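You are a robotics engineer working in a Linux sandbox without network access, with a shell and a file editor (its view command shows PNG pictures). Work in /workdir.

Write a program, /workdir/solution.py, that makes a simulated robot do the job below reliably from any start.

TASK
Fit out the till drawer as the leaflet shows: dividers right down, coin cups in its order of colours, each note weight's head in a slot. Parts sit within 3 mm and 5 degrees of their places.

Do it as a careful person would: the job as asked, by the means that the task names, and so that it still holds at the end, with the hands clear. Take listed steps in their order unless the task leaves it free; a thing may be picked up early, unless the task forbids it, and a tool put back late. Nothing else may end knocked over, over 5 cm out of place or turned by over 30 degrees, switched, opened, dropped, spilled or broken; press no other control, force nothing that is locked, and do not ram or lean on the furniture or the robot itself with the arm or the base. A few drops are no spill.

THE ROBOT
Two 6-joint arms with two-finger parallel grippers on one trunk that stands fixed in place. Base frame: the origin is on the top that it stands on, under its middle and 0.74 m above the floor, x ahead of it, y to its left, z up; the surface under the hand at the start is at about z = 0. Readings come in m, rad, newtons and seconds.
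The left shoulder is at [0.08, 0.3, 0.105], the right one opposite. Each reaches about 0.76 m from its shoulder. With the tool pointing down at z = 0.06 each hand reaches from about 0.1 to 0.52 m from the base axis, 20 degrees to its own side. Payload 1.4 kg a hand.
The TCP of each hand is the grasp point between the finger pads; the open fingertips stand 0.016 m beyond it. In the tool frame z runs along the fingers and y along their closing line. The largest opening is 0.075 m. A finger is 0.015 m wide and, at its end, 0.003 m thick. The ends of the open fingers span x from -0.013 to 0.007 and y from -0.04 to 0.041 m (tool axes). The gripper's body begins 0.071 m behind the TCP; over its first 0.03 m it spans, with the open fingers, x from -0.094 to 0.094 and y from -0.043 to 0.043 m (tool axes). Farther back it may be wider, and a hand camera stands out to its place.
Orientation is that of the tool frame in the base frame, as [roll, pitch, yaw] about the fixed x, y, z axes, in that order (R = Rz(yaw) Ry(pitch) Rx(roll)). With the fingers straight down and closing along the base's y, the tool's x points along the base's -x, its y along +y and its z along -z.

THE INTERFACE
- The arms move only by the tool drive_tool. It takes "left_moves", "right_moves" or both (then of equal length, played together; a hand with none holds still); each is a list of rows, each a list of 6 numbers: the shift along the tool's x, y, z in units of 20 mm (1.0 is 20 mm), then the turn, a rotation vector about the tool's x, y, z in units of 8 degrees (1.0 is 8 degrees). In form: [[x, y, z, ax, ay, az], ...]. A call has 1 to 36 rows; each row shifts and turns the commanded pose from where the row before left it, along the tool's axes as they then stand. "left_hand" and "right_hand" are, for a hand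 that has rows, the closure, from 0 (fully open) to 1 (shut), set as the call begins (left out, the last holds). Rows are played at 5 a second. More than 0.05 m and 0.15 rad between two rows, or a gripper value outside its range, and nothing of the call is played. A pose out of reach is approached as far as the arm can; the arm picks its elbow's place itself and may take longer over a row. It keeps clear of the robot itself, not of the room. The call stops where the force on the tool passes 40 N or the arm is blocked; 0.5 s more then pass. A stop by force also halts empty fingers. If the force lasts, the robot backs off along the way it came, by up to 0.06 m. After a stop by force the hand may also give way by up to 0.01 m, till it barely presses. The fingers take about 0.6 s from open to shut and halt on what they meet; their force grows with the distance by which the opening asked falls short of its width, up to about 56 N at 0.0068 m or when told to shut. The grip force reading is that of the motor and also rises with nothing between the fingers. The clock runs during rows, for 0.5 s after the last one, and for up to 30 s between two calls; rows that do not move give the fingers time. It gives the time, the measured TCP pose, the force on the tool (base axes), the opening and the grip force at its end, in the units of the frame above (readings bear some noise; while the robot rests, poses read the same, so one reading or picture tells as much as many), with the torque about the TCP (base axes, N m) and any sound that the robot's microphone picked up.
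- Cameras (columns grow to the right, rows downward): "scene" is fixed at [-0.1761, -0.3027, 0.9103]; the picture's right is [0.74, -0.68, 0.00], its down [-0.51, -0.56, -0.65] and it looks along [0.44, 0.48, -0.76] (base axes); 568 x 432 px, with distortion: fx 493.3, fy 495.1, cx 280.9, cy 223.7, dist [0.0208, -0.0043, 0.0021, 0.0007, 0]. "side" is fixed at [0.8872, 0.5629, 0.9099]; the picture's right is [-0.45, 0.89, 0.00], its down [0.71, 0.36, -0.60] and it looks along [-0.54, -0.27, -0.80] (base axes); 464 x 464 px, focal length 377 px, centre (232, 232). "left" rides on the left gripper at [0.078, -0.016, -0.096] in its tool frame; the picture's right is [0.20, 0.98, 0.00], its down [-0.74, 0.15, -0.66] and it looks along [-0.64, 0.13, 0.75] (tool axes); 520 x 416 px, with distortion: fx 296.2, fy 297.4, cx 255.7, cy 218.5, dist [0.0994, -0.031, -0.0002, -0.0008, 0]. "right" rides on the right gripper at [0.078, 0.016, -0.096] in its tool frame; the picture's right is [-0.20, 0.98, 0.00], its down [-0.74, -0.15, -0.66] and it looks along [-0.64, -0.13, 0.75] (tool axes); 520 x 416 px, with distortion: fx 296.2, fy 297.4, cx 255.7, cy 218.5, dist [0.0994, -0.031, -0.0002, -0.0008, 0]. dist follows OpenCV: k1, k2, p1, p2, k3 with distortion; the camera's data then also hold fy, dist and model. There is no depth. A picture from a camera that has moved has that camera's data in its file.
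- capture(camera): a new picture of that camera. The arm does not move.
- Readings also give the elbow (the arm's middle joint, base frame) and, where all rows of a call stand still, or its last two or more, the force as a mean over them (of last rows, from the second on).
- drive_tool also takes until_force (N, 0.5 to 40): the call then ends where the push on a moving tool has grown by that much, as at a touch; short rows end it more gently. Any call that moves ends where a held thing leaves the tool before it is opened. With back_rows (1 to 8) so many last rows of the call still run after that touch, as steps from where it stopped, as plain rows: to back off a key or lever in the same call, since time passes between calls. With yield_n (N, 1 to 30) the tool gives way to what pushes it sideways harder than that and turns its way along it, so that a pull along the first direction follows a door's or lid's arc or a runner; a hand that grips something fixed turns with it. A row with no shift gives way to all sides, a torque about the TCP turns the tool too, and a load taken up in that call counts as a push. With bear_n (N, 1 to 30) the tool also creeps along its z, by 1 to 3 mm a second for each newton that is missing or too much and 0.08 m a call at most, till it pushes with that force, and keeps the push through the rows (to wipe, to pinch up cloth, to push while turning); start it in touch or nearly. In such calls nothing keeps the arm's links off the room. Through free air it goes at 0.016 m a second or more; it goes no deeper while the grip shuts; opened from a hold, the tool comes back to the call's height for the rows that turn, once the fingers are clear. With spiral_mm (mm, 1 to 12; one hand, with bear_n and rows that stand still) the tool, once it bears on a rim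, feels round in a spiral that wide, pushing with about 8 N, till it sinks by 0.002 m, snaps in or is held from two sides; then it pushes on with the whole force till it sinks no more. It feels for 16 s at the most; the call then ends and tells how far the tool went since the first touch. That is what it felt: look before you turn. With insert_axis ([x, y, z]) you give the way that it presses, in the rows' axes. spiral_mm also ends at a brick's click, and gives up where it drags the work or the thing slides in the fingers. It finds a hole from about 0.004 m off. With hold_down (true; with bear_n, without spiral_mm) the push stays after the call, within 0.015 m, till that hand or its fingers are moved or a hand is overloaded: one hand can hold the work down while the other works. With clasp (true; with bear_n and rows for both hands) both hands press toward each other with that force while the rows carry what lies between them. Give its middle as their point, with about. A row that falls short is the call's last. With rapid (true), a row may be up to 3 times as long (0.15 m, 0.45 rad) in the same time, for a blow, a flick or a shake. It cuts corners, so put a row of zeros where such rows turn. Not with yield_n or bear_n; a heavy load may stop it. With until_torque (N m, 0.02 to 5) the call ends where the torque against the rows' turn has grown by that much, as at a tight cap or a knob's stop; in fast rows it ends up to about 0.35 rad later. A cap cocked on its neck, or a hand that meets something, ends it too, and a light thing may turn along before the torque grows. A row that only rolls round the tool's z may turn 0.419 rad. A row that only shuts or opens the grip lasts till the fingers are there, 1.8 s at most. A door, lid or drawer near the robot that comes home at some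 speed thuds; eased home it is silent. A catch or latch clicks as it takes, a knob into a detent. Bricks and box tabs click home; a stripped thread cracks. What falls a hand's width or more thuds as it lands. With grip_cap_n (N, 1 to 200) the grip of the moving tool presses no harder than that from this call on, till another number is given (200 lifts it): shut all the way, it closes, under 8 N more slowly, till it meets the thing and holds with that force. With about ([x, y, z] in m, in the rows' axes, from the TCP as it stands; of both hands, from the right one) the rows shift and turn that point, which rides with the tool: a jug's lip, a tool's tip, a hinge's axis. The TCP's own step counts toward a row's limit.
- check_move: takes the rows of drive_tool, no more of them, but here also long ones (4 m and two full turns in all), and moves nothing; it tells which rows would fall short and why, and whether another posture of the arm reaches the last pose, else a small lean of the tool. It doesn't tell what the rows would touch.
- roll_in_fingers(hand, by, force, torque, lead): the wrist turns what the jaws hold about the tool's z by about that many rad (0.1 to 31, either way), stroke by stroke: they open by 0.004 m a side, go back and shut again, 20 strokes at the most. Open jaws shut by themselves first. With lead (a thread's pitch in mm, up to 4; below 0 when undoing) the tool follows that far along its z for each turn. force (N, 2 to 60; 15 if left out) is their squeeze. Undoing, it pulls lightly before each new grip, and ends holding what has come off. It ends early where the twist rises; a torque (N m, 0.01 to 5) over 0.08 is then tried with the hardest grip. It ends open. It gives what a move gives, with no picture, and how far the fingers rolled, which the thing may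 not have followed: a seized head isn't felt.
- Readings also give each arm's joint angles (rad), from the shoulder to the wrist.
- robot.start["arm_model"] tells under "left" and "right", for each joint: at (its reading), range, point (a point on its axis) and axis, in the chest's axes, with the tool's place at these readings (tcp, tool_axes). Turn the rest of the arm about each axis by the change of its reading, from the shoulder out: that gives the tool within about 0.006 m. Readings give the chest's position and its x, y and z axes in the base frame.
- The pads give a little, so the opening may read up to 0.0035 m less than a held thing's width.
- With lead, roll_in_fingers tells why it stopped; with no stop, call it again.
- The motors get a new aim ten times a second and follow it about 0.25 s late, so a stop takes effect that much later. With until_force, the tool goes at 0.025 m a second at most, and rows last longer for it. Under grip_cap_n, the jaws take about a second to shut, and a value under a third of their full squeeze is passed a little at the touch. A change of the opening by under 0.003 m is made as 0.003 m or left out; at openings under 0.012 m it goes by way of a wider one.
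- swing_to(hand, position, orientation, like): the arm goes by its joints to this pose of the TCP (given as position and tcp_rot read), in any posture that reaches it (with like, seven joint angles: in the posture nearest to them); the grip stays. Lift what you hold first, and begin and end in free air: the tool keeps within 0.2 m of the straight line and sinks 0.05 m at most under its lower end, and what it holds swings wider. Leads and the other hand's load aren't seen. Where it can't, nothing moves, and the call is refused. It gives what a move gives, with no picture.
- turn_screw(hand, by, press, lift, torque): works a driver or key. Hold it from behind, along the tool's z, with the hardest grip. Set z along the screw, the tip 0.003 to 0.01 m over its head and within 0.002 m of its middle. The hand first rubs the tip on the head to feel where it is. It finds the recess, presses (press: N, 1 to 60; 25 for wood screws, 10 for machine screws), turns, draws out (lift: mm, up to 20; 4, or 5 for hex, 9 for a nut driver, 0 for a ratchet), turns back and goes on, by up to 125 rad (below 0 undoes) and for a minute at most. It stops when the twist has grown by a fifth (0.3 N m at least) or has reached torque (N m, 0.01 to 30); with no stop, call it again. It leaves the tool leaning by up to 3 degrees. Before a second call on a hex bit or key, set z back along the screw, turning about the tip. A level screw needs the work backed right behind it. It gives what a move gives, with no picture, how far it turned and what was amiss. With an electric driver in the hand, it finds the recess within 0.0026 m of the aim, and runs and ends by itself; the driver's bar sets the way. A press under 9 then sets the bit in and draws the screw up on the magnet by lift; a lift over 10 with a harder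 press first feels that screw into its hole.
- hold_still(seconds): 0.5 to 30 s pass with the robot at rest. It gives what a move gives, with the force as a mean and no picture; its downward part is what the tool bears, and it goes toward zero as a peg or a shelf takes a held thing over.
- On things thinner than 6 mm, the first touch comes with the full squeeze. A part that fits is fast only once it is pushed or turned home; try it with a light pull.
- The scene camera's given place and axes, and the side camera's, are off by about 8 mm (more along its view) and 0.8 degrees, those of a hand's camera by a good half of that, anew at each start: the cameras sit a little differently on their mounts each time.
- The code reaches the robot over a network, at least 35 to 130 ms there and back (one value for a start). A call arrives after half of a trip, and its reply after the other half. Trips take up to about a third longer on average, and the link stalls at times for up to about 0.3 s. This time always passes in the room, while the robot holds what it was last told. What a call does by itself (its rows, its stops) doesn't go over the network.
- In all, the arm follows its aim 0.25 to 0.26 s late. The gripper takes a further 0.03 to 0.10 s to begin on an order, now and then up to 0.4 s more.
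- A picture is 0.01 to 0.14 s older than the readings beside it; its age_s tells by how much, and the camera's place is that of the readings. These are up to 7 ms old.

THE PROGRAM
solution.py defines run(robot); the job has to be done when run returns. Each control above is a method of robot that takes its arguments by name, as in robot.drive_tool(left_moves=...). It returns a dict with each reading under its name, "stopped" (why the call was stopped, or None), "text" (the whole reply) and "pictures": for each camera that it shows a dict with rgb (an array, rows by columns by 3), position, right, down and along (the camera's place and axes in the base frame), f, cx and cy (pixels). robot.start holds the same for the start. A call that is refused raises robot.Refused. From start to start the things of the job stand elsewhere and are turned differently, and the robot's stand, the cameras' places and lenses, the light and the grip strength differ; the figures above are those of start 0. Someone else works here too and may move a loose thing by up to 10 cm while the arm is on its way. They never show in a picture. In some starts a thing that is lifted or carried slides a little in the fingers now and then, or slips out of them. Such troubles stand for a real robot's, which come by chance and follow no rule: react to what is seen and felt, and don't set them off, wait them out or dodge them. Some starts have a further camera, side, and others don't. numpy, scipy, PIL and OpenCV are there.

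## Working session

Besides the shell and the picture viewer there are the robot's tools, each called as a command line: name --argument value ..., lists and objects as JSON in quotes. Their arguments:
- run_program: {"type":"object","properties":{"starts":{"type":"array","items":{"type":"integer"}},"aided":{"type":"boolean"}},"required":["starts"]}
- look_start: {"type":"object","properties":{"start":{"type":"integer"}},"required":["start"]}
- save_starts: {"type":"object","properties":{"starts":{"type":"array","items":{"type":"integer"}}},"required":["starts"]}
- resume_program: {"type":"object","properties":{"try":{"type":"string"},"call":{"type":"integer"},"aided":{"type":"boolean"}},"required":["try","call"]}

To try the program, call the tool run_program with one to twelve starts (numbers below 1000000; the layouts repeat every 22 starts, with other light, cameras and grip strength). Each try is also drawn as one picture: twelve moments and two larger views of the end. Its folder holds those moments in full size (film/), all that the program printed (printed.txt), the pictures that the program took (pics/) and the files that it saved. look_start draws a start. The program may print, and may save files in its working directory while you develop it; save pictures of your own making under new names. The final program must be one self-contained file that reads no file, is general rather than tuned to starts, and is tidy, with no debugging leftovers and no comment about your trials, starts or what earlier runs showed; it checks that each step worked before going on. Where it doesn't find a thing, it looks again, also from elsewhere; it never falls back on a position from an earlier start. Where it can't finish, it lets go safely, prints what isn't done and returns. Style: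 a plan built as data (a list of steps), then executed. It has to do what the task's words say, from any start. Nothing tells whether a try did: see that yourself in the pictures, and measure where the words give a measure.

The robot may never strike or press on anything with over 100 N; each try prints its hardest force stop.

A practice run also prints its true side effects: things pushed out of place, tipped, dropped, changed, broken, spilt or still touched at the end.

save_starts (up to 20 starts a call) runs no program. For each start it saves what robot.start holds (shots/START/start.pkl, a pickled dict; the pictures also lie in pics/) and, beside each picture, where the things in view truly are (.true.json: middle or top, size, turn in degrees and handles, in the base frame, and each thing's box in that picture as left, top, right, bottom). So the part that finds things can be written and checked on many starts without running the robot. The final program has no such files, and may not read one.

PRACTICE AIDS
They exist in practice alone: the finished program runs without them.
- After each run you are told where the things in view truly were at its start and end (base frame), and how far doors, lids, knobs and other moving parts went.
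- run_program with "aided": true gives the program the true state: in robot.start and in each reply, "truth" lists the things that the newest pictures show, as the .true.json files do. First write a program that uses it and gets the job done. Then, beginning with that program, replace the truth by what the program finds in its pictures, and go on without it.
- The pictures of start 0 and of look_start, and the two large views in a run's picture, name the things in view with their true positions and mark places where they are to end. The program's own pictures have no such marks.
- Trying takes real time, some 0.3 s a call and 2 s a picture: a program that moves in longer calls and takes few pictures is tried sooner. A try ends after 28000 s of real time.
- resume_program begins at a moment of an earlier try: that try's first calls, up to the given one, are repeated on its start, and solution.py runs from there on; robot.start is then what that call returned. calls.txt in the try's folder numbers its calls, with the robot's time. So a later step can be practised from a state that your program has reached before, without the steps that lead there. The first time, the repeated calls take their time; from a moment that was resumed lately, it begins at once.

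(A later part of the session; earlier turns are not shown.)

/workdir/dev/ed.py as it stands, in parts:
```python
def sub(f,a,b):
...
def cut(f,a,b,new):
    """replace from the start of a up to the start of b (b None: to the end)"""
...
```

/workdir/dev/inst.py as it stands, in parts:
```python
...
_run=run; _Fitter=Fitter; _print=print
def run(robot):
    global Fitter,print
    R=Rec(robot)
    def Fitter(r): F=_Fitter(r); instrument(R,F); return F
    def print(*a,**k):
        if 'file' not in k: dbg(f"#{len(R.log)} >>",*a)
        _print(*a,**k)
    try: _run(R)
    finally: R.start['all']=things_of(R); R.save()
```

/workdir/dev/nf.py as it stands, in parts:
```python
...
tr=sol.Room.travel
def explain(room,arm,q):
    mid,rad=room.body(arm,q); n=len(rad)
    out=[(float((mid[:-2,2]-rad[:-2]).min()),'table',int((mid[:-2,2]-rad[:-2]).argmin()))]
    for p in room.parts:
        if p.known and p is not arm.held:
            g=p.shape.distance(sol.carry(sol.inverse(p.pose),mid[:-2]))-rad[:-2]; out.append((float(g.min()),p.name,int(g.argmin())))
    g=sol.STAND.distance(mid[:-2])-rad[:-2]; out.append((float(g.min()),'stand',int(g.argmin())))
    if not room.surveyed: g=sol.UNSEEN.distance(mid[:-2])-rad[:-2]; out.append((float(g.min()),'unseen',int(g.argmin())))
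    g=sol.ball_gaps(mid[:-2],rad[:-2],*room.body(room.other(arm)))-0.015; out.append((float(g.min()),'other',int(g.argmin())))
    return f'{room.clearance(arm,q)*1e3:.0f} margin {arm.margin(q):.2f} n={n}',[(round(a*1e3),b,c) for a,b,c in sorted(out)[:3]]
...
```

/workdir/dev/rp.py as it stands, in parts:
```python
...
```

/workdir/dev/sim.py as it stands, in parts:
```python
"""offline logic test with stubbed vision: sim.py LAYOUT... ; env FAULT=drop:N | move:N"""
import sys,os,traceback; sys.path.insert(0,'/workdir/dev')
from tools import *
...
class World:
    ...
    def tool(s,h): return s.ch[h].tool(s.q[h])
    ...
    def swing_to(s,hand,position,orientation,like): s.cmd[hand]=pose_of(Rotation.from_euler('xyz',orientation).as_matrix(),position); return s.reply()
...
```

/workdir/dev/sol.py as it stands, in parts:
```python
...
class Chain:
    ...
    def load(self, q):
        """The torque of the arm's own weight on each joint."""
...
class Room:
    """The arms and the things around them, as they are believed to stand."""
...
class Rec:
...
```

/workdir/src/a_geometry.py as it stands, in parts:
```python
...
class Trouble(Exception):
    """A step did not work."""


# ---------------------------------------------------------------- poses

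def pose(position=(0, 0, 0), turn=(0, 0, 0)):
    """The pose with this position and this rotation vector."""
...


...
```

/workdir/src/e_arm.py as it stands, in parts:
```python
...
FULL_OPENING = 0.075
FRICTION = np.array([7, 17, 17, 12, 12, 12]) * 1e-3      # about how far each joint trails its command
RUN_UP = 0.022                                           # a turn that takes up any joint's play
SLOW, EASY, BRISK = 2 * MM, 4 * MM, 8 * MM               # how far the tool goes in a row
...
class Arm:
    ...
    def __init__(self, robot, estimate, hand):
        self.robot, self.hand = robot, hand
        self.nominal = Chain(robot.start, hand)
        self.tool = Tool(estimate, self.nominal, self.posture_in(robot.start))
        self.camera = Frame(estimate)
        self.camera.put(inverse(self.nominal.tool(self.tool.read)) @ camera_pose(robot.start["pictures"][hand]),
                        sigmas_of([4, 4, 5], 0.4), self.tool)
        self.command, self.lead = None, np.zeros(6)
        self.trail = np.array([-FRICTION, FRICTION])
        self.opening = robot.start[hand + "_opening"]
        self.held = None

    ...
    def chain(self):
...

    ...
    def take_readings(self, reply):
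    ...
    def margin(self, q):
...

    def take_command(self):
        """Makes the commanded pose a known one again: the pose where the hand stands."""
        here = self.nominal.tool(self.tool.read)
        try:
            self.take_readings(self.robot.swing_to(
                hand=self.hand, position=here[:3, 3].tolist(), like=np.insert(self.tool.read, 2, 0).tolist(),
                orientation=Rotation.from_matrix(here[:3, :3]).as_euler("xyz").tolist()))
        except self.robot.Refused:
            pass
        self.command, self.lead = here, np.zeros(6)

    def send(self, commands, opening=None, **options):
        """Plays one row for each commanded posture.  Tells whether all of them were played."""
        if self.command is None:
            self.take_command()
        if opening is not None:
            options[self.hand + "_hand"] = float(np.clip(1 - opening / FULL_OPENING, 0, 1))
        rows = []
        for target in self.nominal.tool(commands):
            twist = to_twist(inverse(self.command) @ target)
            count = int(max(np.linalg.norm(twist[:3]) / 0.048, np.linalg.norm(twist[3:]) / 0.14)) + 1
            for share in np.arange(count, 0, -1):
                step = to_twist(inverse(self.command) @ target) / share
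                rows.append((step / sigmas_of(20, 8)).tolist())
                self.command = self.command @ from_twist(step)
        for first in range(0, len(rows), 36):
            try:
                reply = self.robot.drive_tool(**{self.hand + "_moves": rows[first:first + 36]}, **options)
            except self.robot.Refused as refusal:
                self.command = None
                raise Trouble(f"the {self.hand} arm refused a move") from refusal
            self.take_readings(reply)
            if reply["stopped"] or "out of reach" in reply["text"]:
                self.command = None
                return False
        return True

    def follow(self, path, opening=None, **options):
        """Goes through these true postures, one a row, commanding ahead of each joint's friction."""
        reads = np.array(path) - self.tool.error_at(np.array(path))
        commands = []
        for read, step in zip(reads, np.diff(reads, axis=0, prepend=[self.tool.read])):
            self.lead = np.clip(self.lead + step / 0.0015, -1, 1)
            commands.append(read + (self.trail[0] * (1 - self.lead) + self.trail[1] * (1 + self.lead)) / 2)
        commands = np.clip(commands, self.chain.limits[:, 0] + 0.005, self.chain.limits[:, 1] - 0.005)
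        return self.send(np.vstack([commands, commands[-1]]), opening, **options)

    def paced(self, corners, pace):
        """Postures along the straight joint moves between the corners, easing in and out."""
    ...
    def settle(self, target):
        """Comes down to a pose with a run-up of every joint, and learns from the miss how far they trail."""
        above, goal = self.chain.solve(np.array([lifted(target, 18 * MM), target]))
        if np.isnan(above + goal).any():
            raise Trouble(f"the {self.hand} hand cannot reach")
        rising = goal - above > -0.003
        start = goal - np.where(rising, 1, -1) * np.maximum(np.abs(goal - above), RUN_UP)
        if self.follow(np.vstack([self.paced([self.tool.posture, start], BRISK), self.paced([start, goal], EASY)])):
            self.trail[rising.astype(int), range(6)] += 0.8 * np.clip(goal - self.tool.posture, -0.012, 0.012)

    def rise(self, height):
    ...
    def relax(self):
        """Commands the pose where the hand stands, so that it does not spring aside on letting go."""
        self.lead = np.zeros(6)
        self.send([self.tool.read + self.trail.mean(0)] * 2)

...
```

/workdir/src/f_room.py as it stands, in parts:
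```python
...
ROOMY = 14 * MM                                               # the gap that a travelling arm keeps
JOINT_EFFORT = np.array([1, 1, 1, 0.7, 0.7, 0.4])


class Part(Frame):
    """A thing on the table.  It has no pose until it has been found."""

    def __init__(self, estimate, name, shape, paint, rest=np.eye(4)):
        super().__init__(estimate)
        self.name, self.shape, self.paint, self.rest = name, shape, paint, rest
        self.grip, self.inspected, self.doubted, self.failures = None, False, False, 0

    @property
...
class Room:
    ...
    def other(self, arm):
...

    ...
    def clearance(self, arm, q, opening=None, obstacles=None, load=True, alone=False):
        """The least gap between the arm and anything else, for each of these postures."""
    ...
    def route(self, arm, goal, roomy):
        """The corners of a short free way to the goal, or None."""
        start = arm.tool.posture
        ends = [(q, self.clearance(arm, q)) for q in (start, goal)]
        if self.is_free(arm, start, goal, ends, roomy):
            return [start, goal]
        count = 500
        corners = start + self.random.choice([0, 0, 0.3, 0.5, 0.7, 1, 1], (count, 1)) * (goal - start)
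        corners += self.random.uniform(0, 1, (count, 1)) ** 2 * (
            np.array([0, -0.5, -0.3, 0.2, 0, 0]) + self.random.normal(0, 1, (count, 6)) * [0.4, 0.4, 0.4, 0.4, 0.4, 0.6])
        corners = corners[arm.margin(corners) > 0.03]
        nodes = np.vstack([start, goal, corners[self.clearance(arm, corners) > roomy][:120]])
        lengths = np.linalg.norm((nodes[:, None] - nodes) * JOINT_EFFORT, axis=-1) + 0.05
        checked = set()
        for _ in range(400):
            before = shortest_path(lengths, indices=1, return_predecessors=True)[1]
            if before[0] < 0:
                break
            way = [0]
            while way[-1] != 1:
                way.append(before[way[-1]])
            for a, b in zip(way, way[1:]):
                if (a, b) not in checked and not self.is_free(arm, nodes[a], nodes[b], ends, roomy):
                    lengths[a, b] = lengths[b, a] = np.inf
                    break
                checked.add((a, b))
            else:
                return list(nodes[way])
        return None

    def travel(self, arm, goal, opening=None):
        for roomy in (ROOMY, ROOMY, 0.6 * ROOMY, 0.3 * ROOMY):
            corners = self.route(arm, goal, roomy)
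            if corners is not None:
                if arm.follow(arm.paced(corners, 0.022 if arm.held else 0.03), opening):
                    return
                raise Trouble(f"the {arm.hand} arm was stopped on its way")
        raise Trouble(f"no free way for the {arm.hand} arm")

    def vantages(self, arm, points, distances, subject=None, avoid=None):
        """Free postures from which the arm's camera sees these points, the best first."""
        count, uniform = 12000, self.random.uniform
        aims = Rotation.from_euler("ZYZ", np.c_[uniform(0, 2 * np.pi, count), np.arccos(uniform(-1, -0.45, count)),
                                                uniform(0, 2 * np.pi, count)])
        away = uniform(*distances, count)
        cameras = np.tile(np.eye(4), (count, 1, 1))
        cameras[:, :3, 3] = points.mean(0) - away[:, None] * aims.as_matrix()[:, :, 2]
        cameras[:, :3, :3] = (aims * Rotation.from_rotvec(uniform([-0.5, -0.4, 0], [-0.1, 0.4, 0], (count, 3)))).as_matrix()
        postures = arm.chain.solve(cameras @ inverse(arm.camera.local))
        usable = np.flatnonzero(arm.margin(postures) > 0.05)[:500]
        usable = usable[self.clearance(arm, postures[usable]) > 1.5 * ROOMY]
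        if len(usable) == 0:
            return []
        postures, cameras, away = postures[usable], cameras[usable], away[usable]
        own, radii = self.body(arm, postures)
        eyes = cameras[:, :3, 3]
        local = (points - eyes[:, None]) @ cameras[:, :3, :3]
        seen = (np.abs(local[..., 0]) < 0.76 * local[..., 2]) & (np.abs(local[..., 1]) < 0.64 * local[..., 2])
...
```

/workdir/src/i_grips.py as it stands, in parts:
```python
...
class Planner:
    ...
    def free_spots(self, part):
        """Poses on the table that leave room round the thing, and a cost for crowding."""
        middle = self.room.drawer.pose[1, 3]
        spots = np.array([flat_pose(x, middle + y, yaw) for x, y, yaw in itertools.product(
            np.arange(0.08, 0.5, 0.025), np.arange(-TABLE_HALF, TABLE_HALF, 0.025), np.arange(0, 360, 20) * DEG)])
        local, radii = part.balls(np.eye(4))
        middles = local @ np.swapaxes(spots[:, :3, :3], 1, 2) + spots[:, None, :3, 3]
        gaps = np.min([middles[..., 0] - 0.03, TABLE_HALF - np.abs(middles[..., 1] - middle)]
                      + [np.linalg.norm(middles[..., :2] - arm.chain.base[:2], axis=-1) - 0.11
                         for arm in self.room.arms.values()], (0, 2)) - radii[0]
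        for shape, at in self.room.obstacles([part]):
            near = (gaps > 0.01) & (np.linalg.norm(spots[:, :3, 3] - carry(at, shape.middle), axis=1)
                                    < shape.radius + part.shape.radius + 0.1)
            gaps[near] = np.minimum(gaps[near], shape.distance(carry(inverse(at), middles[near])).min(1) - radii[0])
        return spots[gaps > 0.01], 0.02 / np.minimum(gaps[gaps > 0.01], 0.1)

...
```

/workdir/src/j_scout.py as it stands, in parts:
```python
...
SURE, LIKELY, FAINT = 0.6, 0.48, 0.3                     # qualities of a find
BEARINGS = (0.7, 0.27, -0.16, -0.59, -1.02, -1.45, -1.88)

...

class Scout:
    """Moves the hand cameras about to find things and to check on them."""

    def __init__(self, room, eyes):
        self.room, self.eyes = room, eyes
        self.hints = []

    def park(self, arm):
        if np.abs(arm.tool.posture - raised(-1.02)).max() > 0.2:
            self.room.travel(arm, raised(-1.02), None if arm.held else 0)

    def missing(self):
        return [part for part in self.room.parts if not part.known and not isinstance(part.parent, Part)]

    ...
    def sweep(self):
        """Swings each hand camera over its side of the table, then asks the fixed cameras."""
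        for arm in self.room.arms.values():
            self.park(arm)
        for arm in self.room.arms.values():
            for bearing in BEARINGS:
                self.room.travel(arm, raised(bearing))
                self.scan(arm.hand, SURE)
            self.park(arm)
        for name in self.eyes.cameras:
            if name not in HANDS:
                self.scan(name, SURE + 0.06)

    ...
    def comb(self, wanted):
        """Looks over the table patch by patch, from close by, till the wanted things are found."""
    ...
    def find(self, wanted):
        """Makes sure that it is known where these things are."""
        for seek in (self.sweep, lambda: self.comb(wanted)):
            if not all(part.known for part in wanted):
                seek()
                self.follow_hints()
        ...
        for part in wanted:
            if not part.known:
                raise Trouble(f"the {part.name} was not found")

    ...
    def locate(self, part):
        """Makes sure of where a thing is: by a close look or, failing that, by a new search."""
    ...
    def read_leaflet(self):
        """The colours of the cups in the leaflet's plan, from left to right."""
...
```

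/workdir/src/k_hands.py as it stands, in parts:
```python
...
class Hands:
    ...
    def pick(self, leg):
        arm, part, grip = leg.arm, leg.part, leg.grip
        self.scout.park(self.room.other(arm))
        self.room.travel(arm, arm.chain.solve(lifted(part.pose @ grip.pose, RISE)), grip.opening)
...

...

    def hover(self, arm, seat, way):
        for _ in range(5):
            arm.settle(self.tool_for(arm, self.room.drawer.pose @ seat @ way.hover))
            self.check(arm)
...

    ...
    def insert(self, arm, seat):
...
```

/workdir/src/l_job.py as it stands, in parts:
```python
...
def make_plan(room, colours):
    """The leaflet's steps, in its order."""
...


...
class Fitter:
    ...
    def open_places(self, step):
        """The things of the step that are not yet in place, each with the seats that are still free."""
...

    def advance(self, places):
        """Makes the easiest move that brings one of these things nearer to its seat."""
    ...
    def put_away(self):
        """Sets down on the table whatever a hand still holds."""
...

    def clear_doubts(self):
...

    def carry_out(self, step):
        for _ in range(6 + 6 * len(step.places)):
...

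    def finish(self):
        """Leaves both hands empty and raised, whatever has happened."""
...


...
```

```bash
cd /workdir; cat src/g_vision.py
```

```text
# ---------------------------------------------------------------- fitting edge models to a picture

EDGE_NOISE = 0.8                     # in pixels; generous, since neighbouring samples err alike
Outline = namedtuple("Outline", "points pixels normals inward share")
Fit = namedtuple("Fit", "pose information score length share weakest", defaults=(np.zeros((6, 6)), 0, 0, 0, 0))


def sample(image, pixels):
    pixels = np.asarray(pixels, np.float32)
    if pixels.size == 0:
        return np.zeros(pixels.shape[:-1] + image.shape[2:], np.float32)
    table = pixels.reshape(len(pixels), -1, 2)
    values = cv2.remap(image, table, None, cv2.INTER_LINEAR, borderMode=cv2.BORDER_CONSTANT)
    return values.reshape(pixels.shape[:-1] + image.shape[2:])


class View:
    """A picture, with its lens and with what is worked out from its colours."""

    def __init__(self, picture, camera):
        self.camera = camera
        self.image = cv2.GaussianBlur(picture["rgb"].astype(np.float32) / 255, (0, 0), 0.6)
        self.size = np.array(self.image.shape[1::-1])
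        self.focal = np.array([picture["f"], picture.get("fy", picture["f"])])
        self.centre = np.array([picture["cx"], picture["cy"]]) - 0.5
        self.lens = np.array(picture.get("dist", np.zeros(5)), float)
        soft = cv2.GaussianBlur(self.image, (0, 0), 0.7)
        level = 8 * (0.15 + soft.mean(2, keepdims=True))
        across, down = cv2.Sobel(soft, -1, 1, 0) / level, cv2.Sobel(soft, -1, 0, 1) / level
        grain = np.dstack([(across ** 2 - down ** 2).sum(2), (2 * across * down).sum(2)])
        self.grain = grain / (np.linalg.norm(grain, axis=2, keepdims=True) + 0.04 ** 2)
        logs = np.log(self.image + 0.03)
        self.tints = np.dstack([logs[..., 0] - logs[..., 1], logs[..., 2] - logs[..., 1], logs.mean(2)])
        self.cache = {}

    def project(self, points):
        """Pixels of points that are given in the camera's frame."""
        flat = np.clip(points[..., :2] / np.maximum(points[..., 2:], 1e-3), -2, 2)
        x, y = flat[..., 0], flat[..., 1]
        k1, k2, p1, p2, k3 = self.lens
        r2 = np.minimum(x * x + y * y, 2.0)
        gain = 1 + r2 * (k1 + r2 * (k2 + r2 * k3))
        return self.centre + self.focal * np.stack([x * gain + 2 * p1 * x * y + p2 * (r2 + 2 * x * x),
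                                                    y * gain + 2 * p2 * x * y + p1 * (r2 + 2 * y * y)], -1)

    def inside(self, pixels):
        return ((pixels > 3) & (pixels < self.size - 4)).all(-1)

    def slopes(self, at, points):
        """The pixels of a body's points, and how they move with a small shift and turn of the body."""
        seen = carry(at, points)
        pixels = self.project(seen)
        shift = (self.project(seen[:, None] + 1e-5 * at[:3, :3].T) - pixels[:, None]).swapaxes(1, 2) / 1e-5
        return pixels, np.concatenate([shift, np.cross(points[:, None], shift)], 2)

    def paint(self, names):
        """How well each pixel matches one of these paints, from 0 to 1.  The tints must be balanced."""
        if names not in self.cache:
            matches = []
            for paint in (PAINTS[name] for name in names.split()):
                hue, level, line = self.tints[..., :2], self.tints[..., 2], np.array(paint.line, np.float32)
                width = paint.width + 0.006 / (self.image.mean(2) + 0.03)
                outside = np.maximum(np.maximum(paint.levels[0] - level, level - paint.levels[1]), 0) / 0.25
                for start, way in zip(line, np.diff(line, axis=0)):
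                    off = hue - start - np.clip((hue - start) @ way / (way @ way), 0, 1)[..., None] * way
                    matches.append(1 / (1 + ((off[..., 0] ** 2 + off[..., 1] ** 2) / width ** 2 + outside ** 2) ** 2))
            if "brass" in names or "white" in names:
                matches.append(np.clip((self.image[..., :2].min(2) - 0.9) * 20, 0, 1))
            self.cache[names] = np.max(matches, 0).astype(np.float32)
        return self.cache[names]

    def field(self, paint, blur):
        """The direction of the edges beside this paint, and the paint itself, blurred."""
        if (paint, blur) not in self.cache:
            near = 0.3 + 0.7 * cv2.dilate(self.paint(paint), np.ones((5, 5)))
            self.cache[paint, blur] = cv2.GaussianBlur(
                np.dstack([self.grain * near[..., None] * (0.6 + 0.55 * blur), self.paint(paint)]), (0, 0), blur)
        return self.cache[paint, blur]


def outline(view, shape, at, hidden):
    """The edge samples that the picture should show, some three pixels apart."""
    eye = inverse(at)[:3, 3]
    edges = shape.edges(eye)
    seen = carry(at, edges.points)
    pixels = view.project(seen)
    ways = view.project(seen + (edges.ways * edges.length[:, None]) @ at[:3, :3].T) - pixels
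    chosen = np.flatnonzero((np.arange(len(seen)) * 0.618) % 1 < np.linalg.norm(ways, axis=1) / 3)
    chosen = chosen[~shape.hides(eye, edges.points[chosen])]
    possible = max(len(chosen), 1)
    chosen = chosen[view.inside(pixels[chosen]) & (seen[chosen, 2] > 0.03)]
    chosen = chosen[~hidden(seen[chosen])]
    normals = unit(ways[chosen]) @ [[0, 1], [-1, 0]]
    over = view.project(seen[chosen, None] + MM * edges.faces[chosen] @ at[:3, :3].T) - pixels[chosen, None]
    inward = np.sign((over * normals[:, None]).sum(2)).sum(1) / 2
    return Outline(edges.points[chosen], pixels[chosen], normals, inward, len(chosen) / possible)


def edge_candidates(view, paint, lines, reach):
    """Along each sample's normal: the offsets of the steps in colour, and how much each looks the part."""
    steps = np.arange(-reach - 2, reach + 2.1, 0.5)
    across = lines.pixels[:, None] + steps[:, None] * lines.normals[:, None]
    along = lines.normals[:, None] @ [[0, 1.2], [-1.2, 0]]
    colours = sum(sample(view.image, across + k * along) for k in (-1, 0, 1)) / 3
    level = 0.15 + (colours[:, 4:] + colours[:, :-4]).mean(2) / 2
    change = np.linalg.norm(colours[:, 4:] - colours[:, :-4], axis=2)
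    before, here, after = change[:, 1:-3], change[:, 2:-2], change[:, 3:-1]
    peak = (here > before) & (here >= after)
    offsets = steps[4:-4] + 0.25 * peak * (before - after) / np.minimum(before - 2 * here + after, -1e-9)
    strength = peak * np.clip((here / level[:, 2:-2] - 0.03) / 0.15, 0, 1)
    painted = sample(view.paint(paint), across)
    behind, ahead, inward = painted[:, :-8], painted[:, 8:], lines.inward[:, None]
    own, other = np.where(inward > 0, ahead, behind), np.where(inward > 0, behind, ahead)
    fitting = np.where(inward == 0, np.maximum(own, other) * (0.6 + 0.4 * np.minimum(own, other)), own * (1 - 0.3 * other))
    return offsets, strength * (0.15 + 0.85 * fitting)


def rough_fits(view, paint, guess, lines, root, random):
    """Anneals a swarm of poses, drawn around the guess, on blurred edges.  Gives its best ones."""
    some = random.permutation(len(lines.points))[:160]
    pixels, slopes = view.slopes(guess, lines.points[some])
    slopes = slopes @ root
    x, y = lines.normals[some].T
    wanted = np.stack([x * x - y * y, 2 * x * y, np.full(len(x), 0.3)], 1) / len(x)
    metric = np.einsum("nij,nik->jk", slopes, slopes) / len(x)
    swarm, step = random.normal(0, 1.2, (700, 6)), np.sqrt(np.trace(metric))
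    while True:
        blur = 2.0 ** np.clip(np.round(np.log2(0.35 * step)), 0, 3)
        places = pixels + (swarm @ slopes.reshape(-1, 6).T).reshape(len(swarm), -1, 2)
        scores = sample(view.field(paint, blur), places).reshape(len(swarm), -1) @ wanted.ravel()
        best = swarm[np.argsort(0.006 * (swarm ** 2).sum(1) - scores)[:50]]
        step *= 0.7
        if step < 0.8:
            break
        jitter = np.linalg.cholesky(np.linalg.inv(np.eye(6) * 3 + 8 * metric / step ** 2))
        swarm = np.vstack([best, np.repeat(best, 10, 0) + random.normal(0, 1, (500, 6)) @ jitter.T])
    distinct = []
    for member in best:
        if all((member - other) @ metric @ (member - other) > 5 for other in distinct):
            distinct.append(member)
    return [guess @ from_twist(root @ member) for member in distinct[:3]]


def refine(view, part, at, guess, prior, hidden):
    """Draws the pose onto the nearest edges, held back by the prior's information about the guess.

    Blur makes a thing look a little thinner or fatter than it is, which is fitted as a seventh value.
    """
    for turn, reach in enumerate((4, 3, 2, 2)):
        if turn % 2 == 0:
            lines = outline(view, part.shape, at, hidden)
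        if len(lines.points) < 8:
            return Fit(at)
        lines = lines._replace(pixels=view.project(carry(at, lines.points)))
        offsets, worth = edge_candidates(view, part.paint, lines, reach)
        chosen = np.arange(len(offsets)), (worth * np.exp(-2 * (offsets / reach) ** 2)).argmax(1)
        offsets, worth = offsets[chosen], worth[chosen]
        rows = np.c_[np.einsum("ni,nij->nj", lines.normals, view.slopes(at, lines.points)[1]), lines.inward]
        held_back, step = np.pad(prior, (0, 1)), np.zeros(7)
        pull_back = held_back @ np.r_[to_twist(inverse(guess) @ at), 0]
        for width in (0.6 * reach, 0.4 * reach, 0.3 * reach):
            weights = worth / (1 + ((offsets - rows @ step) / width) ** 2) ** 2 / EDGE_NOISE ** 2
            information = rows.T @ (rows * weights[:, None]) + np.diag([0] * 6 + [1 / 0.2 ** 2])
            step = np.linalg.solve(information + held_back, rows.T @ (weights * offsets) - pull_back)
        at = at @ from_twist(step[:6])
    information = information[:6, :6] - np.outer(information[6, :6], information[6, :6]) / information[6, 6]
    matched = worth * np.exp(-0.5 * ((offsets - rows @ step) / 0.8) ** 2)
    facing = (lines.normals @ turns(2, np.arange(12) * np.pi / 12)[:, :2, 0].T) ** 6
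    weakest = (matched @ facing / (facing.sum(0) + 2)).min()
    return Fit(at, information, matched.mean(), 3 * len(worth), lines.share, weakest)


def fit(view, part, guess, spread, hidden, random):
    """The part's best pose in the camera's frame, near the guess, whose errors have this spread."""
    lines = outline(view, part.shape, guess, hidden)
    if len(lines.points) < 8:
        return Fit(guess)
    root = np.linalg.cholesky(spread + 1e-12 * np.eye(6))
    prior = np.linalg.inv(root @ root.T)
    doubt = np.sqrt(((view.slopes(guess, lines.points)[1] @ root) ** 2).sum((1, 2)).mean())
    starts = [guess] + (rough_fits(view, part.paint, guess, lines, root, random) if doubt > 1.2 else [])

    def merit(found):
        astray = to_twist(inverse(guess) @ found.pose)
        return found.score * min(1, found.length / (2.4 * len(lines.points))) - 0.004 * astray @ prior @ astray

    return max((refine(view, part, at, guess, prior, hidden) for at in starts), key=merit)


# ---------------------------------------------------------------- searching a picture for a thing

Template = namedtuple("Template", "points ways marks")


def template(members, random):
    """What is seen from most sides of a group of (shape, pose, paint): edges, and spots of each paint."""
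    eyes = np.vstack([[0, 0, 2], turns(2, np.arange(8) * np.pi / 4) @ [1, 0, 1.6]])

    def exposed(points):
        hidden = [np.any([shape.hides(carry(inverse(at), eye), carry(inverse(at), points))
                          for shape, at, _ in members], 0) for eye in eyes]
        return random.permutation(np.flatnonzero(np.sum(hidden, 0) <= 3))

    edges = [(shape.edges(carry(inverse(at), eyes[0])), at) for shape, at, _ in members]
    points = np.vstack([carry(at, some.points) for some, at in edges])
    ways = np.vstack([some.ways @ at[:3, :3].T for some, at in edges])
    chosen, marks = exposed(points)[:130], {}
    for shape, at, paint in members:
        for name, boxes in zip(paint.split(), shape.patches):
            sizes = np.diff(boxes)[..., 0]
            areas = (sizes.prod(1, keepdims=True) / sizes).ravel()
            box, axis = np.divmod(random.choice(len(areas), 300, p=areas / areas.sum()), 3)
            shares = random.uniform(0.1, 0.9, (300, 3))
            shares[np.arange(300), axis] = random.integers(0, 2, 300)
            marks.setdefault(name, []).extend(carry(at, boxes[box, :, 0] + shares * sizes[box]))
    marks = {name: np.array(spots)[exposed(np.array(spots))[:40]] for name, spots in marks.items()}
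    return Template(points[chosen], ways[chosen], marks)


def propose(view, pattern, unexplained, random, count=6):
    """The likeliest places (x, y, yaw) of a template on the table."""
    camera = view.camera.pose
    paint = " ".join(pattern.marks)
    spots = np.vstack(list(pattern.marks.values()))
    rows, columns = np.nonzero(cv2.erode(view.paint(paint) * unexplained, np.ones((2, 2))) > 0.5)
    flat = cv2.undistortPoints((np.c_[columns, rows] - view.centre)[:, None] / view.focal, np.eye(3), view.lens) \
        if len(rows) > 30 else np.zeros((0, 1, 2))
    rays = np.c_[flat[:, 0], np.ones(len(flat))] @ camera[:3, :3].T
    ground = camera[:3, 3] + rays * ((spots[:, 2].mean() - camera[2, 3]) / np.minimum(rays[:, 2], -1e-3))[:, None]
    on_table = (ground[:, 0] > -0.1) & (ground[:, 0] < 0.85) & (np.abs(ground[:, 1]) < 0.85)
    if on_table.sum() < 30:
        return []
    rays, ground = rays[on_table], ground[on_table]
    crowd = np.unique(np.floor(ground[:, :2] / 0.015), axis=0, return_inverse=True)[1].ravel()
    chances = 1 / np.sqrt(np.bincount(crowd)[crowd])
    draws = 5000
    rays = rays[random.choice(len(rays), draws, p=chances / chances.sum())]
    yaws = random.uniform(-np.pi, np.pi, draws)
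    spot = (turns(2, yaws) @ spots[random.integers(0, len(spots), draws), :, None])[..., 0]
    places = np.c_[(camera[:3, 3] + rays * ((spot[:, 2] - camera[2, 3]) / rays[:, 2])[:, None] - spot)[:, :2], yaws]
    size = np.linalg.norm(pattern.points[:, :2], axis=1).mean()
    pixel = np.median(np.linalg.norm(ground - camera[:3, 3], axis=1)) / view.focal[0]

    def scores(places, blur):
        turned = (camera[:3, :3].T @ turns(2, places[:, 2])).swapaxes(1, 2).astype(np.float32)
        origins = carry(inverse(camera), np.c_[places[:, :2], np.zeros(len(places))])[:, None].astype(np.float32)
        seen, ways = pattern.points @ turned + origins, pattern.ways @ turned
        ways = unit(ways[..., :2] * seen[..., 2:] - seen[..., :2] * ways[..., 2:])
        grain = sample(view.field(paint, blur), view.project(seen))
        total = (grain[..., 0] * (ways[..., 1] ** 2 - ways[..., 0] ** 2) - grain[..., 1] * 2 * ways[..., 0] * ways[..., 1]).mean(1)
        return total + 0.4 * np.mean([sample(view.field(name, blur), view.project(points @ turned + origins))[..., 2].mean(1)
                                      for name, points in pattern.marks.items()], 0)

    def distinct(places, values, most):
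        kept = []
        for place in places[np.argsort(-values)[:800]]:
            if len(kept) < most and all(np.hypot(*(place - other)[:2]) > 0.3 * size
                                        or abs(wrap(place[2] - other[2])) > 0.5 for other in kept):
                kept.append(place)
        return np.array(kept)

    blur = 2.0 ** np.clip(np.round(np.log2(size / pixel / 12)), 1, 3)
    places, step = distinct(places, scores(places, blur), 4 * count), 0.15 * size
    while step > 0.6 * pixel:
        blur = max(min(blur, 2.0 ** np.round(np.log2(0.6 * step / pixel))), 2.0 if size > 0.08 else 1.0)
        tried = places[:, None] + random.normal(0, step, (len(places), 40, 3)) * [1, 1, 1 / size] * (np.arange(40) > 0)[:, None]
        values = scores(tried.reshape(-1, 3), blur).reshape(len(places), -1)
        places, step = tried[np.arange(len(places)), values.argmax(1)], 0.65 * step
    values = scores(places, blur)
    return distinct(places[values > 0.25], values[values > 0.25], count)
```

```bash
cd /workdir; cat > /tmp/p.py <<'EOF'
import sys; sys.path.insert(0,'/workdir/dev')
from ed import *
f='src/e_arm.py'
sub(f,'''FRICTION = np.array([7, 17, 17, 12, 12, 12]) * 1e-3      # about how far each joint trails its command
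''','''FRICTION = np.array([7, 7, 7, 11, 11, 10]) * 1e-3        # about how far each joint trails its command
FRICTION_BY_LOAD = np.array([0, 1.6, 1.6, 5, 5, 0]) * 1e-3      # and how much farther for each N m
''')
sub(f,'''        self.command, self.lead = None, np.zeros(6)
        self.trail = np.array([-FRICTION, FRICTION])
''','''        self.command, self.lead, self.droop = None, np.zeros(6), np.zeros(6)
        self.been = []
''')
cut(f,'    def take_command','    def send','''    def take_command(self):
        """Commands the pose where the hand stands, since the sum of many rows strays from the robot's own."""
        here = self.nominal.tool(self.tool.read)
        with contextlib.suppress(self.robot.Refused):
            reply = self.robot.swing_to(
                hand=self.hand, position=here[:3, 3].tolist(), like=np.insert(self.tool.read, 2, 0).tolist(),
                orientation=Rotation.from_matrix(here[:3, :3]).as_euler("xyz").tolist())
            self.command = None
            self.take_readings(reply)
        if self.command is None:
            self.command, self.lead = here, np.zeros(6)

''')
sub(f,'''        commands = []
        for read, step in zip(reads, np.diff(reads, axis=0, prepend=[self.tool.read])):
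            self.lead = np.clip(self.lead + step / 0.0015, -1, 1)
            commands.append(read + (self.trail[0] * (1 - self.lead) + self.trail[1] * (1 + self.lead)) / 2)
''','''        trails, commands = FRICTION + FRICTION_BY_LOAD * np.abs(self.chain.load(reads)), []
        for read, trail, step in zip(reads, trails, np.diff(reads, axis=0, prepend=[self.tool.read])):
            self.lead = np.clip(self.lead + step / 0.0015, -1, 1)
            commands.append(read + self.lead * trail + self.droop)
''')
sub(f,'and learns from the miss how far they trail','and learns from the miss how they droop')
sub(f,'''        rising = goal - above > -0.003
        start = goal - np.where(rising, 1, -1) * np.maximum(np.abs(goal - above), RUN_UP)
''','''        start = goal - np.where(goal - above > -0.003, 1, -1) * np.maximum(np.abs(goal - above), RUN_UP)
''')
sub(f,'''            self.trail[rising.astype(int), range(6)] += 0.8 * np.clip(goal - self.tool.posture, -0.012, 0.012)
''','''            self.droop = np.clip(self.droop + 0.7 * np.clip(goal - self.tool.posture, -0.012, 0.012), -0.02, 0.02)
''')
sub(f,'self.send([self.tool.read + self.trail.mean(0)] * 2)','self.send([self.tool.read + self.droop] * 2)')
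f='src/f_room.py'
sub(f,'''JOINT_EFFORT = np.array([1, 1, 1, 0.7, 0.7, 0.4])
''','''JOINT_EFFORT = np.array([1, 1, 1, 0.7, 0.7, 0.4])
BEARINGS = (0.7, 0.27, -0.16, -0.59, -1.02, -1.45, -1.88)     # turns of an arm's base, from inward to outward


def raised(bearing):
    """A posture high over the table with the camera looking down."""
    return np.array([bearing, -0.35, 1.62, 1.45, 1.25, 1.72])


PARKED = raised(-1.02)
''')
sub(f,'''        corners = corners[arm.margin(corners) > 0.03]
        nodes = np.vstack([start, goal, corners[self.clearance(arm, corners) > roomy][:120]])
''','''        corners = np.vstack([*map(raised, BEARINGS), corners])
        corners = corners[arm.margin(corners) > 0.03]
        nodes = np.vstack([start, goal, *arm.been[-8:], corners[self.clearance(arm, corners) > roomy][:120]])
''')
cut(f,'    def travel','    def vantages','''    def travel(self, arm, goal, opening=None, ask_way=True):
        """Takes the arm to this posture.  The other arm, if it is empty and in the way, gives way."""
        for roomy in (ROOMY, ROOMY, 0.6 * ROOMY, 0.3 * ROOMY):
            corners = self.route(arm, goal, roomy)
            if corners is not None:
                arm.take_command()
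                arm.been += [corner for corner in corners[:-1] if arm.margin(corner) > 0]
                arm.droop = arm.droop / 2
                if arm.follow(arm.paced(corners, 0.022 if arm.held else 0.03), opening):
                    return
                raise Trouble(f"the {arm.hand} arm was stopped on its way")
            if ask_way and self.other(arm).held is None:
                with contextlib.suppress(Trouble):
                    self.park(self.other(arm), ask_way=False)
        raise Trouble(f"no free way for the {arm.hand} arm")

    def park(self, arm, ask_way=True):
        if np.abs(arm.tool.posture - PARKED).max() > 0.2:
            self.travel(arm, PARKED, None if arm.held else 0, ask_way)

''')
sub(f,'usable = np.flatnonzero(arm.margin(postures) > 0.05)[:500]','usable = np.flatnonzero((arm.margin(postures) > 0.05) & (np.abs(postures[:, 0] + 0.4) < 1.7))[:500]')
f='src/j_scout.py'
cut(f,'BEARINGS =','class Scout','\n\n')
cut(f,'    def park','    def missing','')
s=open('/workdir/'+f).read().replace('self.park(','self.room.park('); open('/workdir/'+f,'w').write(s)
for f in ('src/k_hands.py','src/l_job.py'):
    s=open('/workdir/'+f).read().replace('self.scout.park(','self.room.park('); open('/workdir/'+f,'w').write(s)
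f='src/k_hands.py'
sub(f,'''    def hover(self, arm, seat, way):
''','''    def hover(self, arm, seat, way):
        arm.take_command()
''')
f='src/i_grips.py'
sub(f,'return spots[gaps > 0.01], 0.02 / np.minimum(gaps[gaps > 0.01], 0.1)','return spots[gaps > 0.015], 0.03 / np.minimum(gaps[gaps > 0.015], 0.1)')
f='src/a_geometry.py'
sub(f,'''    """A step did not work."""
''','''    """A step did not work."""


class Hopeless(Trouble):
    """A step did not work, and trying again will not help."""
''')
f='src/j_scout.py'
sub(f,'for seek in (self.sweep, lambda: self.comb(wanted)):','for seek in (self.sweep, lambda: self.comb(wanted)) * 2:')
sub(f,'raise Trouble(f"the {part.name} was not found")','raise Hopeless(f"the {part.name} was not found")')
f='src/l_job.py'
cut(f,'    def carry_out','    def finish','''    def prepare(self):
        """Finds all things and reads the leaflet.  Gives the plan."""
        self.scout.find(self.room.parts)
        plan = make_plan(self.room, self.scout.read_leaflet())
        for part in (self.room.drawer, self.room.rack):
            self.scout.locate(part)
        return plan

    def carry_out(self, step):
        for _ in range(8 * len(step.places)):
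            self.put_away()
            self.clear_doubts()
            if not self.open_places(step):
                return
            self.advance(self.open_places(step))
        raise Hopeless("the things did not stay in their places")

''')
cut(f,'def run(robot)',None,'''def persist(title, action, *arguments):
    """Does something, and begins again where it goes wrong."""
    for _ in range(8):
        try:
            return action(*arguments)
        except Hopeless:
            raise
        except Trouble as trouble:
            print(f"{title}: {trouble}; trying again")
    raise Hopeless("too many tries failed")


def run(robot):
    fitter = Fitter(robot)
    left = ["all of it"]
    try:
        plan = persist("looking round", fitter.prepare)
        for index, step in enumerate(plan):
            left = [step.title for step in plan[index:]]
            persist(step.title, fitter.carry_out, step)
        print("The drawer is fitted out.")
    except Hopeless as trouble:
        print(f"Not done: {', '.join(left)} ({trouble}).")
    fitter.finish()
''')
EOF
python /tmp/p.py; ./build.sh dev/rec.py dev/inst.py; cat dev/sim.py | head -90; python - <<'EOF'
import pickle,numpy as np
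st,log=pickle.load(open('/workdir/runs/024_start2/log.pkl','rb'))
print([ (np.round(t['centre'],3).tolist(),t['yaw']) for t in log[194]['reply']['truth'] if t['name']=='short divider'])
EOF
```

```text
"""offline logic test with stubbed vision: sim.py LAYOUT... ; env FAULT=drop:N | move:N"""
import sys,os,traceback; sys.path.insert(0,'/workdir/dev')
from tools import *
import sol; from sol import *
os.makedirs('/tmp/sim',exist_ok=True)
def things(n):
    T={}
    for s in (n,n+22):
        if s<40:
            for t in truth(s): T[(t['name'],*np.round(t['centre'],2))]=t
    return list(T.values())
class Obj:
    def __init__(s,shape,paint,T): s.shape,s.paint,s.T,s.by=shape,paint,T,None
class World:
    class Refused(Exception): pass
    def __init__(s,n,fault):
        s.start=start(n); s.t=0; s.calls=0; s.ch={h:Chain(s.start,h) for h in HANDS}; s.o={h:.075 for h in HANDS}; s.fault=fault; s.picks=0; s.hit=0
        s.cmd={h:pose_of(Rotation.from_euler('xyz',s.start[h+'_tcp_rot']).as_matrix(),s.start[h+'_position']) for h in HANDS}
        s.q={h:s.ch[h].solve(s.cmd[h]) for h in HANDS}; s.X={h:inverse(s.cmd[h])@camera_pose(s.start['pictures'][h]) for h in HANDS}
        s.objs=[]; cols=list(CUP_COLOURS)
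        for t in things(n):
            T=true_pose(t); nm=t['name']
            if 'leaflet' in nm: s.objs.append(Obj(LEAFLET,None,T@flat_pose(0,-0.097)@LEAFLET_LEAN))
            elif 'divider' not in nm or 'rack' in nm: s.objs.append(Obj(SHAPES[nm],cols.pop() if 'cup' in nm else None,T))
        s.rack=[o for o in s.objs if o.shape is RACK][0]; s.drawer=[o for o in s.objs if o.shape is DRAWER][0]
        s.objs+=[Obj(SHORT if i else LONG,None,s.rack.T@flat_pose(x*MM,0,np.pi/2,6*MM)) for i,x in enumerate(RACK_SLOTS)]
    def tool(s,h): return s.ch[h].tool(s.q[h])
    def reply(s,stop=None,text=''):
        r={'stopped':stop,'text':text,'time':s.t,'pictures':{}}; s.calls+=1
        for h in HANDS:
            T=s.tool(h); r.update({h+'_tcp_rot':Rotation.from_matrix(T[:3,:3]).as_euler('xyz'),h+'_position':T[:3,3],h+'_opening':s.o[h],h+'_ft_force':[0,0,0],h+'_joint angles':np.insert(s.q[h],2,0)})
        return r
    def capture(s,camera): s.calls+=1; return {'pictures':{camera:{**s.start['pictures'][camera],'rgb':np.zeros((2,2,3),np.uint8),'name':camera}}}
    def camera(s,name): return s.tool(name)@s.X[name] if name in HANDS else camera_pose(s.start['pictures'][name])
    def swing_to(s,hand,position,orientation,like): s.cmd[hand]=pose_of(Rotation.from_euler('xyz',orientation).as_matrix(),position); return s.reply()
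    def land(s,o,shift=0):
        L=inverse(s.drawer.T)@o.T; o.T=flat_pose(*o.T[:2,3]+shift,yaw_of(o.T),FLOOR if abs(L[0,3])<.17 and abs(L[1,3])<.12 else 0); o.by=None
    def drive_tool(s,**k):
        for h in HANDS:
            if h+'_hand' in k:
                want=0.075*(1-k[h+'_hand']); held=[o for o in s.objs if o.by==h]
                if held and want>s.o[h]: s.land(held[0]); held=[]
                if not held:
                    s.o[h]=want; pad=carry(s.tool(h),[0,0,PAD])
                    for o in s.objs:
                        if want==0 and o.shape in GRIPS:
                            g=min(GRIPS[o.shape],key=lambda g:np.linalg.norm(to_twist(inverse(o.T@g.pose)@s.tool(h))/sigmas_of(1,1)))
                            if np.linalg.norm((o.T@g.pose-s.tool(h))[:3,3])<.006: o.by=h; o.L=inverse(s.tool(h))@o.T; s.o[h]=g.width-MM; s.picks+=1; o.rows=0
            for r in k.get(h+'_moves',[]):
                assert np.linalg.norm(r[:3])*.02<=.05 and np.linalg.norm(r[3:])*8*DEG<=.15
                s.cmd[h]=s.cmd[h]@from_twist(np.array(r)*sigmas_of(20,8)); s.t+=0.2; q=s.ch[h].solve(s.cmd[h])
                if np.isnan(q).any() or (q<s.ch[h].limits[:,0]).any() or (q>s.ch[h].limits[:,1]).any(): return s.reply(None,'out of reach')
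                s.q[h]=np.clip(s.q[h],q-FRICTION,q+FRICTION); B=s.ch[h].balls(s.q[h],s.o[h])[:-2]
                for o in s.objs:
                    if o.by==h:
                        o.T=s.tool(h)@o.L; o.rows+=1
                        if s.fault==f'drop:{s.picks}' and o.rows==6: s.land(o,0.012); s.o[h]=0; return s.reply('the thing left')
                    elif o.by is None:
                        d=(o.shape.distance(carry(inverse(o.T),B))-BALL_RADII[:-2])
                        if d[-len(ARM_BALLS):].min()<-.003 or d.min()<-.008: s.hit+=1; dbg(f'   HIT {h} {d.min()*1e3:.0f} ball {d.argmin()} r={o.shape.radius:.2f}')
        s.t+=.5; return s.reply()
class V(View):
    def __init__(s,pic,camera):
        s.camera=camera; s.name=pic['name']; s.size=np.array(W.start['pictures'][s.name]['rgb'].shape[1::-1]); s.focal=np.array([pic['f']]*2); s.centre=np.array([pic['cx'],pic['cy']]); s.lens=np.zeros(5)
sol.Eyes.develop=lambda s,name,pic:V(pic,s.cameras[name])
def cands(part): return [o for o in W.objs if o.shape is part.shape and o.paint in (None,part.paint)]
def measure(s,view,part):
    g=part.seen_from(view.camera); C=inverse(W.camera(view.name)); S=part.spread(view.camera)+np.diag(sigmas_of(1,.5)**2)
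    L=outline(view,part.shape,g,s.hider(view,part))
    if len(L.points)<8: return Fit(g)
    for o in cands(part):
        d=to_twist(inverse(g)@C@o.T)
        if d@np.linalg.solve(S,d)<40:
            rows=np.einsum('ni,nij->nj',L.normals,view.slopes(g,L.points)[1]); I=rows.T@rows*3
            return Fit(g@from_twist(np.linalg.solve(I+np.linalg.inv(part.spread(view.camera)+1e-12*np.eye(6)),I@d)),I,.7,3*len(L.points),L.share,.6)
    return Fit(g,np.zeros((6,6)),.2,3*len(L.points),L.share,.1)
def search(s,view,part,enough,*a):
    kept=s.room.estimate.save(); part.forget(); blank=s.room.estimate.save()
    for o in cands(part):
        s.room.estimate.restore(blank); part.put(o.T,sigmas_of([3,3,.3],[.1,.1,2]))
        if o.by is None and s.room.has_space_for(part):
            f=measure(s,view,part)
            if f.share>.6 and f.length>100: s.believe(view,part,f); return Find(.8,part.pose)
    s.room.estimate.restore(kept); return Find(0,None)
sol.Eyes.measure=measure; sol.Eyes.search=search; sol.Eyes.is_turned_round=lambda *a:False; sol.Scout.read_leaflet=lambda s:list(CUP_COLOURS)
tv=sol.Hands.pick
def pick(s,leg):
    if W.fault==f'move:{W.picks+1}':
        W.fault=''; o=min(cands(leg.part),key=lambda o:np.linalg.norm(o.T-leg.part.pose)); D=flat_pose(-.04,.05)
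        for p in ([o] if o.shape in (CUP,WEIGHT) else [p for p in W.objs if p.shape in (RACK,LONG,SHORT) and np.linalg.norm((p.T-W.rack.T)[:3,3])<.1]): p.T=D@p.T
[([0.322, -0.057, 0.031], -3.0), ([0.343, 0.184, 0.029], -12.0), ([0.327, 0.137, 0.029], -12.0)]
```

```bash
cd /workdir; export OMP_NUM_THREADS=1 OPENBLAS_NUM_THREADS=1; sed -i 's/s.q\[h\]=np.clip(s.q\[h\],q-FRICTION,q+FRICTION)/Fr=FRICTION+FRICTION_BY_LOAD*np.abs(s.ch[h].load(q)); s.q[h]=np.clip(s.q[h],q-Fr,q+Fr)/' dev/sim.py; (python dev/sim.py 1 > /tmp/o1 2>&1 & python dev/sim.py 20 > /tmp/o2 2>&1; wait); tail -5 /tmp/o1 /tmp/o2 | cut -c1-300
```

```text
tail: option used in invalid context -- 5
```

```bash
for f in /tmp/o1 /tmp/o2; do tail -n 5 $f | cut -c1-300; done
```

```text
Not done: all of it (the rack was not found).
1 picks 0 hits 0 calls 245 sim 322s real 25s
the long divider: no place to set down the long divider; trying again
the long divider: no place to set down the long divider; trying again
the long divider: no place to set down the long divider; trying again
Not done: the long divider, the short dividers, the coin cups, the note weights (too many tries failed).
20 picks 1 hits 0 calls 72 sim 88s real 14s
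```

```bash
cd /workdir; head -n 5 /tmp/o2 | cut -c1-200; sed -n 90,130p dev/sim.py; cat /tmp/sim/dbg.txt | head -20 | cut -c1-200
```

```text
the long divider: no free way for the left arm; trying again
the long divider: no place to set down the long divider; trying again
the long divider: no place to set down the long divider; trying again
the long divider: no place to set down the long divider; trying again
the long divider: no place to set down the long divider; trying again
        for p in ([o] if o.shape in (CUP,WEIGHT) else [p for p in W.objs if p.shape in (RACK,LONG,SHORT) and np.linalg.norm((p.T-W.rack.T)[:3,3])<.1]): p.T=D@p.T
    return tv(s,leg)
sol.Hands.pick=pick
for n in map(int,sys.argv[1:]):
    W=World(n,os.environ.get('FAULT','')); t=time.time(); os.makedirs(f'/tmp/sim/{n}',exist_ok=True); os.chdir(f'/tmp/sim/{n}'); sol._dbg.clear(); sol.Rec.save=lambda s:None
    if len(W.objs)<15: print(n,'incomplete truth'); continue
    try: sol.run(W)
    except Exception: print(''.join(traceback.format_exc().splitlines(True)[-7:]))
    print(n,f'picks {W.picks} hits {W.hit} calls {W.calls} sim {W.t:.0f}s real {time.time()-t:.0f}s',flush=True)cat: /tmp/sim/dbg.txt: No such file or directory
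```

```bash
cd /workdir; head -12 /tmp/sim/20/dbg.txt | cut -c1-200; cat > /tmp/f.py <<'EOF'
import sys; sys.argv=['sim.py']
exec(open('/workdir/dev/sim.py').read())
src=open('/workdir/dev/nf.py').read(); exec(src[src.index('def explain'):src.index('def travel')])
tr=sol.Room.travel
def travel(self,arm,goal,*a,**k):
    try: return tr(self,arm,goal,*a,**k)
    except sol.Trouble as t:
        print(t,[f.name for f in traceback.extract_stack()[4:-1]]); print(' from',arm.tool.posture,*explain(self,arm,arm.tool.posture)); print(' to',goal,*explain(self,arm,goal))
        for k in np.linspace(0,1,11): print('   ',round(k,1),*explain(self,arm,arm.tool.posture*(1-k)+goal*k))
        print([(p.name,np.round(p.pose[:2,3],2)) for p in self.parts])
        raise End
sol.Room.travel=travel
W=World(20,''); os.chdir('/tmp/sim/20'); sol.Rec.save=lambda s:None
try: sol.run(W)
except End: pass
EOF
python /tmp/f.py | cut -c1-700
```

```text
#52 locate drawer -> #55 [307.0 315.2 -0.0][-0.0 -0.0 89.0]
#55 locate rack -> #58 [268.9 635.0 -0.0][0.0 -0.0 -85.0]
#58 PICK long divider left cost 2.0 final True spot [-22.0 0.0 33.0] lean 16 t=3
   at grip [0.0 -0.0 0.0][0.0 -0.0 0.0] l70 opening 5.0
#66 >> the long divider: no free way for the left arm; trying again
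#66 >> the long divider: no place to set down the long divider; trying again
#66 >> the long divider: no place to set down the long divider; trying again
#66 >> the long divider: no place to set down the long divider; trying again
#66 >> the long divider: no place to set down the long divider; trying again
#66 >> the long divider: no place to set down the long divider; trying again
#66 >> the long divider: no place to set down the long divider; trying again
#66 >> the long divider: no place to set down the long divider; trying again
no free way for the left arm ['carry_out', 'advance', 'g', 'insert', 'bring']
 from [-1.346  0.52   1.276  1.257  1.306  1.895] 40 margin 0.16 n=102 [(48, 'short divider', 4), (59, 'rack', 8), (77, 'table', 0)]
 to [ 0.326  0.151  1.745  1.333  1.836 -1.251] 25 margin 0.20 n=102 [(25, 'drawer', 0), (81, 'red cup', 0), (84, 'table', 28)]
    0.0 40 margin 0.16 n=102 [(48, 'short divider', 4), (59, 'rack', 8), (77, 'table', 0)]
    0.1 16 margin 0.27 n=102 [(16, 'short divider', 22), (22, 'short divider', 12), (33, 'short divider', 24)]
    0.2 -19 margin 0.26 n=102 [(-19, 'drawer', 28), (13, 'short divider', 16), (22, 'short divider', 10)]
    0.3 -5 margin 0.25 n=102 [(-5, 'drawer', 18), (21, 'short divider', 10), (30, 'table', 28)]
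    0.4 5 margin 0.25 n=102 [(5, 'drawer', 14), (20, 'table', 28), (34, 'short divider', 6)]
    0.5 9 margin 0.24 n=102 [(9, 'drawer', 28), (17, 'table', 28), (64, 'short divider', 2)]
    0.6 -21 margin 0.23 n=102 [(-21, 'drawer', 28), (21, 'table', 28), (85, 'leaflet', 0)]
    0.7 -17 margin 0.22 n=102 [(-17, 'drawer', 26), (33, 'table', 28), (73, 'leaflet', 0)]
    0.8 -7 margin 0.21 n=102 [(-7, 'drawer', 28), (49, 'table', 28), (72, 'rack', 28)]
    0.9 8 margin 0.21 n=102 [(8, 'drawer', 28), (63, 'short divider', 28), (68, 'table', 28)]
    1.0 25 margin 0.20 n=102 [(25, 'drawer', 0), (81, 'red cup', 0), (84, 'table', 28)]
[('drawer', array([0.31, 0.32])), ('rack', array([0.27, 0.63])), ('leaflet', array([0.52, 0.4 ])), ('long divider', array([0.26, 0.71])), ('short divider', array([0.27, 0.66])), ('short divider', array([0.27, 0.61])), ('short divider', array([0.28, 0.56])), ('red cup', array([0.32, 0.04])), ('yellow cup', array([ 0.21, -0.17])), ('blue cup', array([0.15, 0.03])), ('white cup', array([ 0.38, -0.08])), ('note weight', array([0.6 , 0.11])), ('note weight', array([0.54, 0.05])), ('note weight', array([ 0.57, -0.08])), ('note weight', array([ 0.51, -0.19]))]
```

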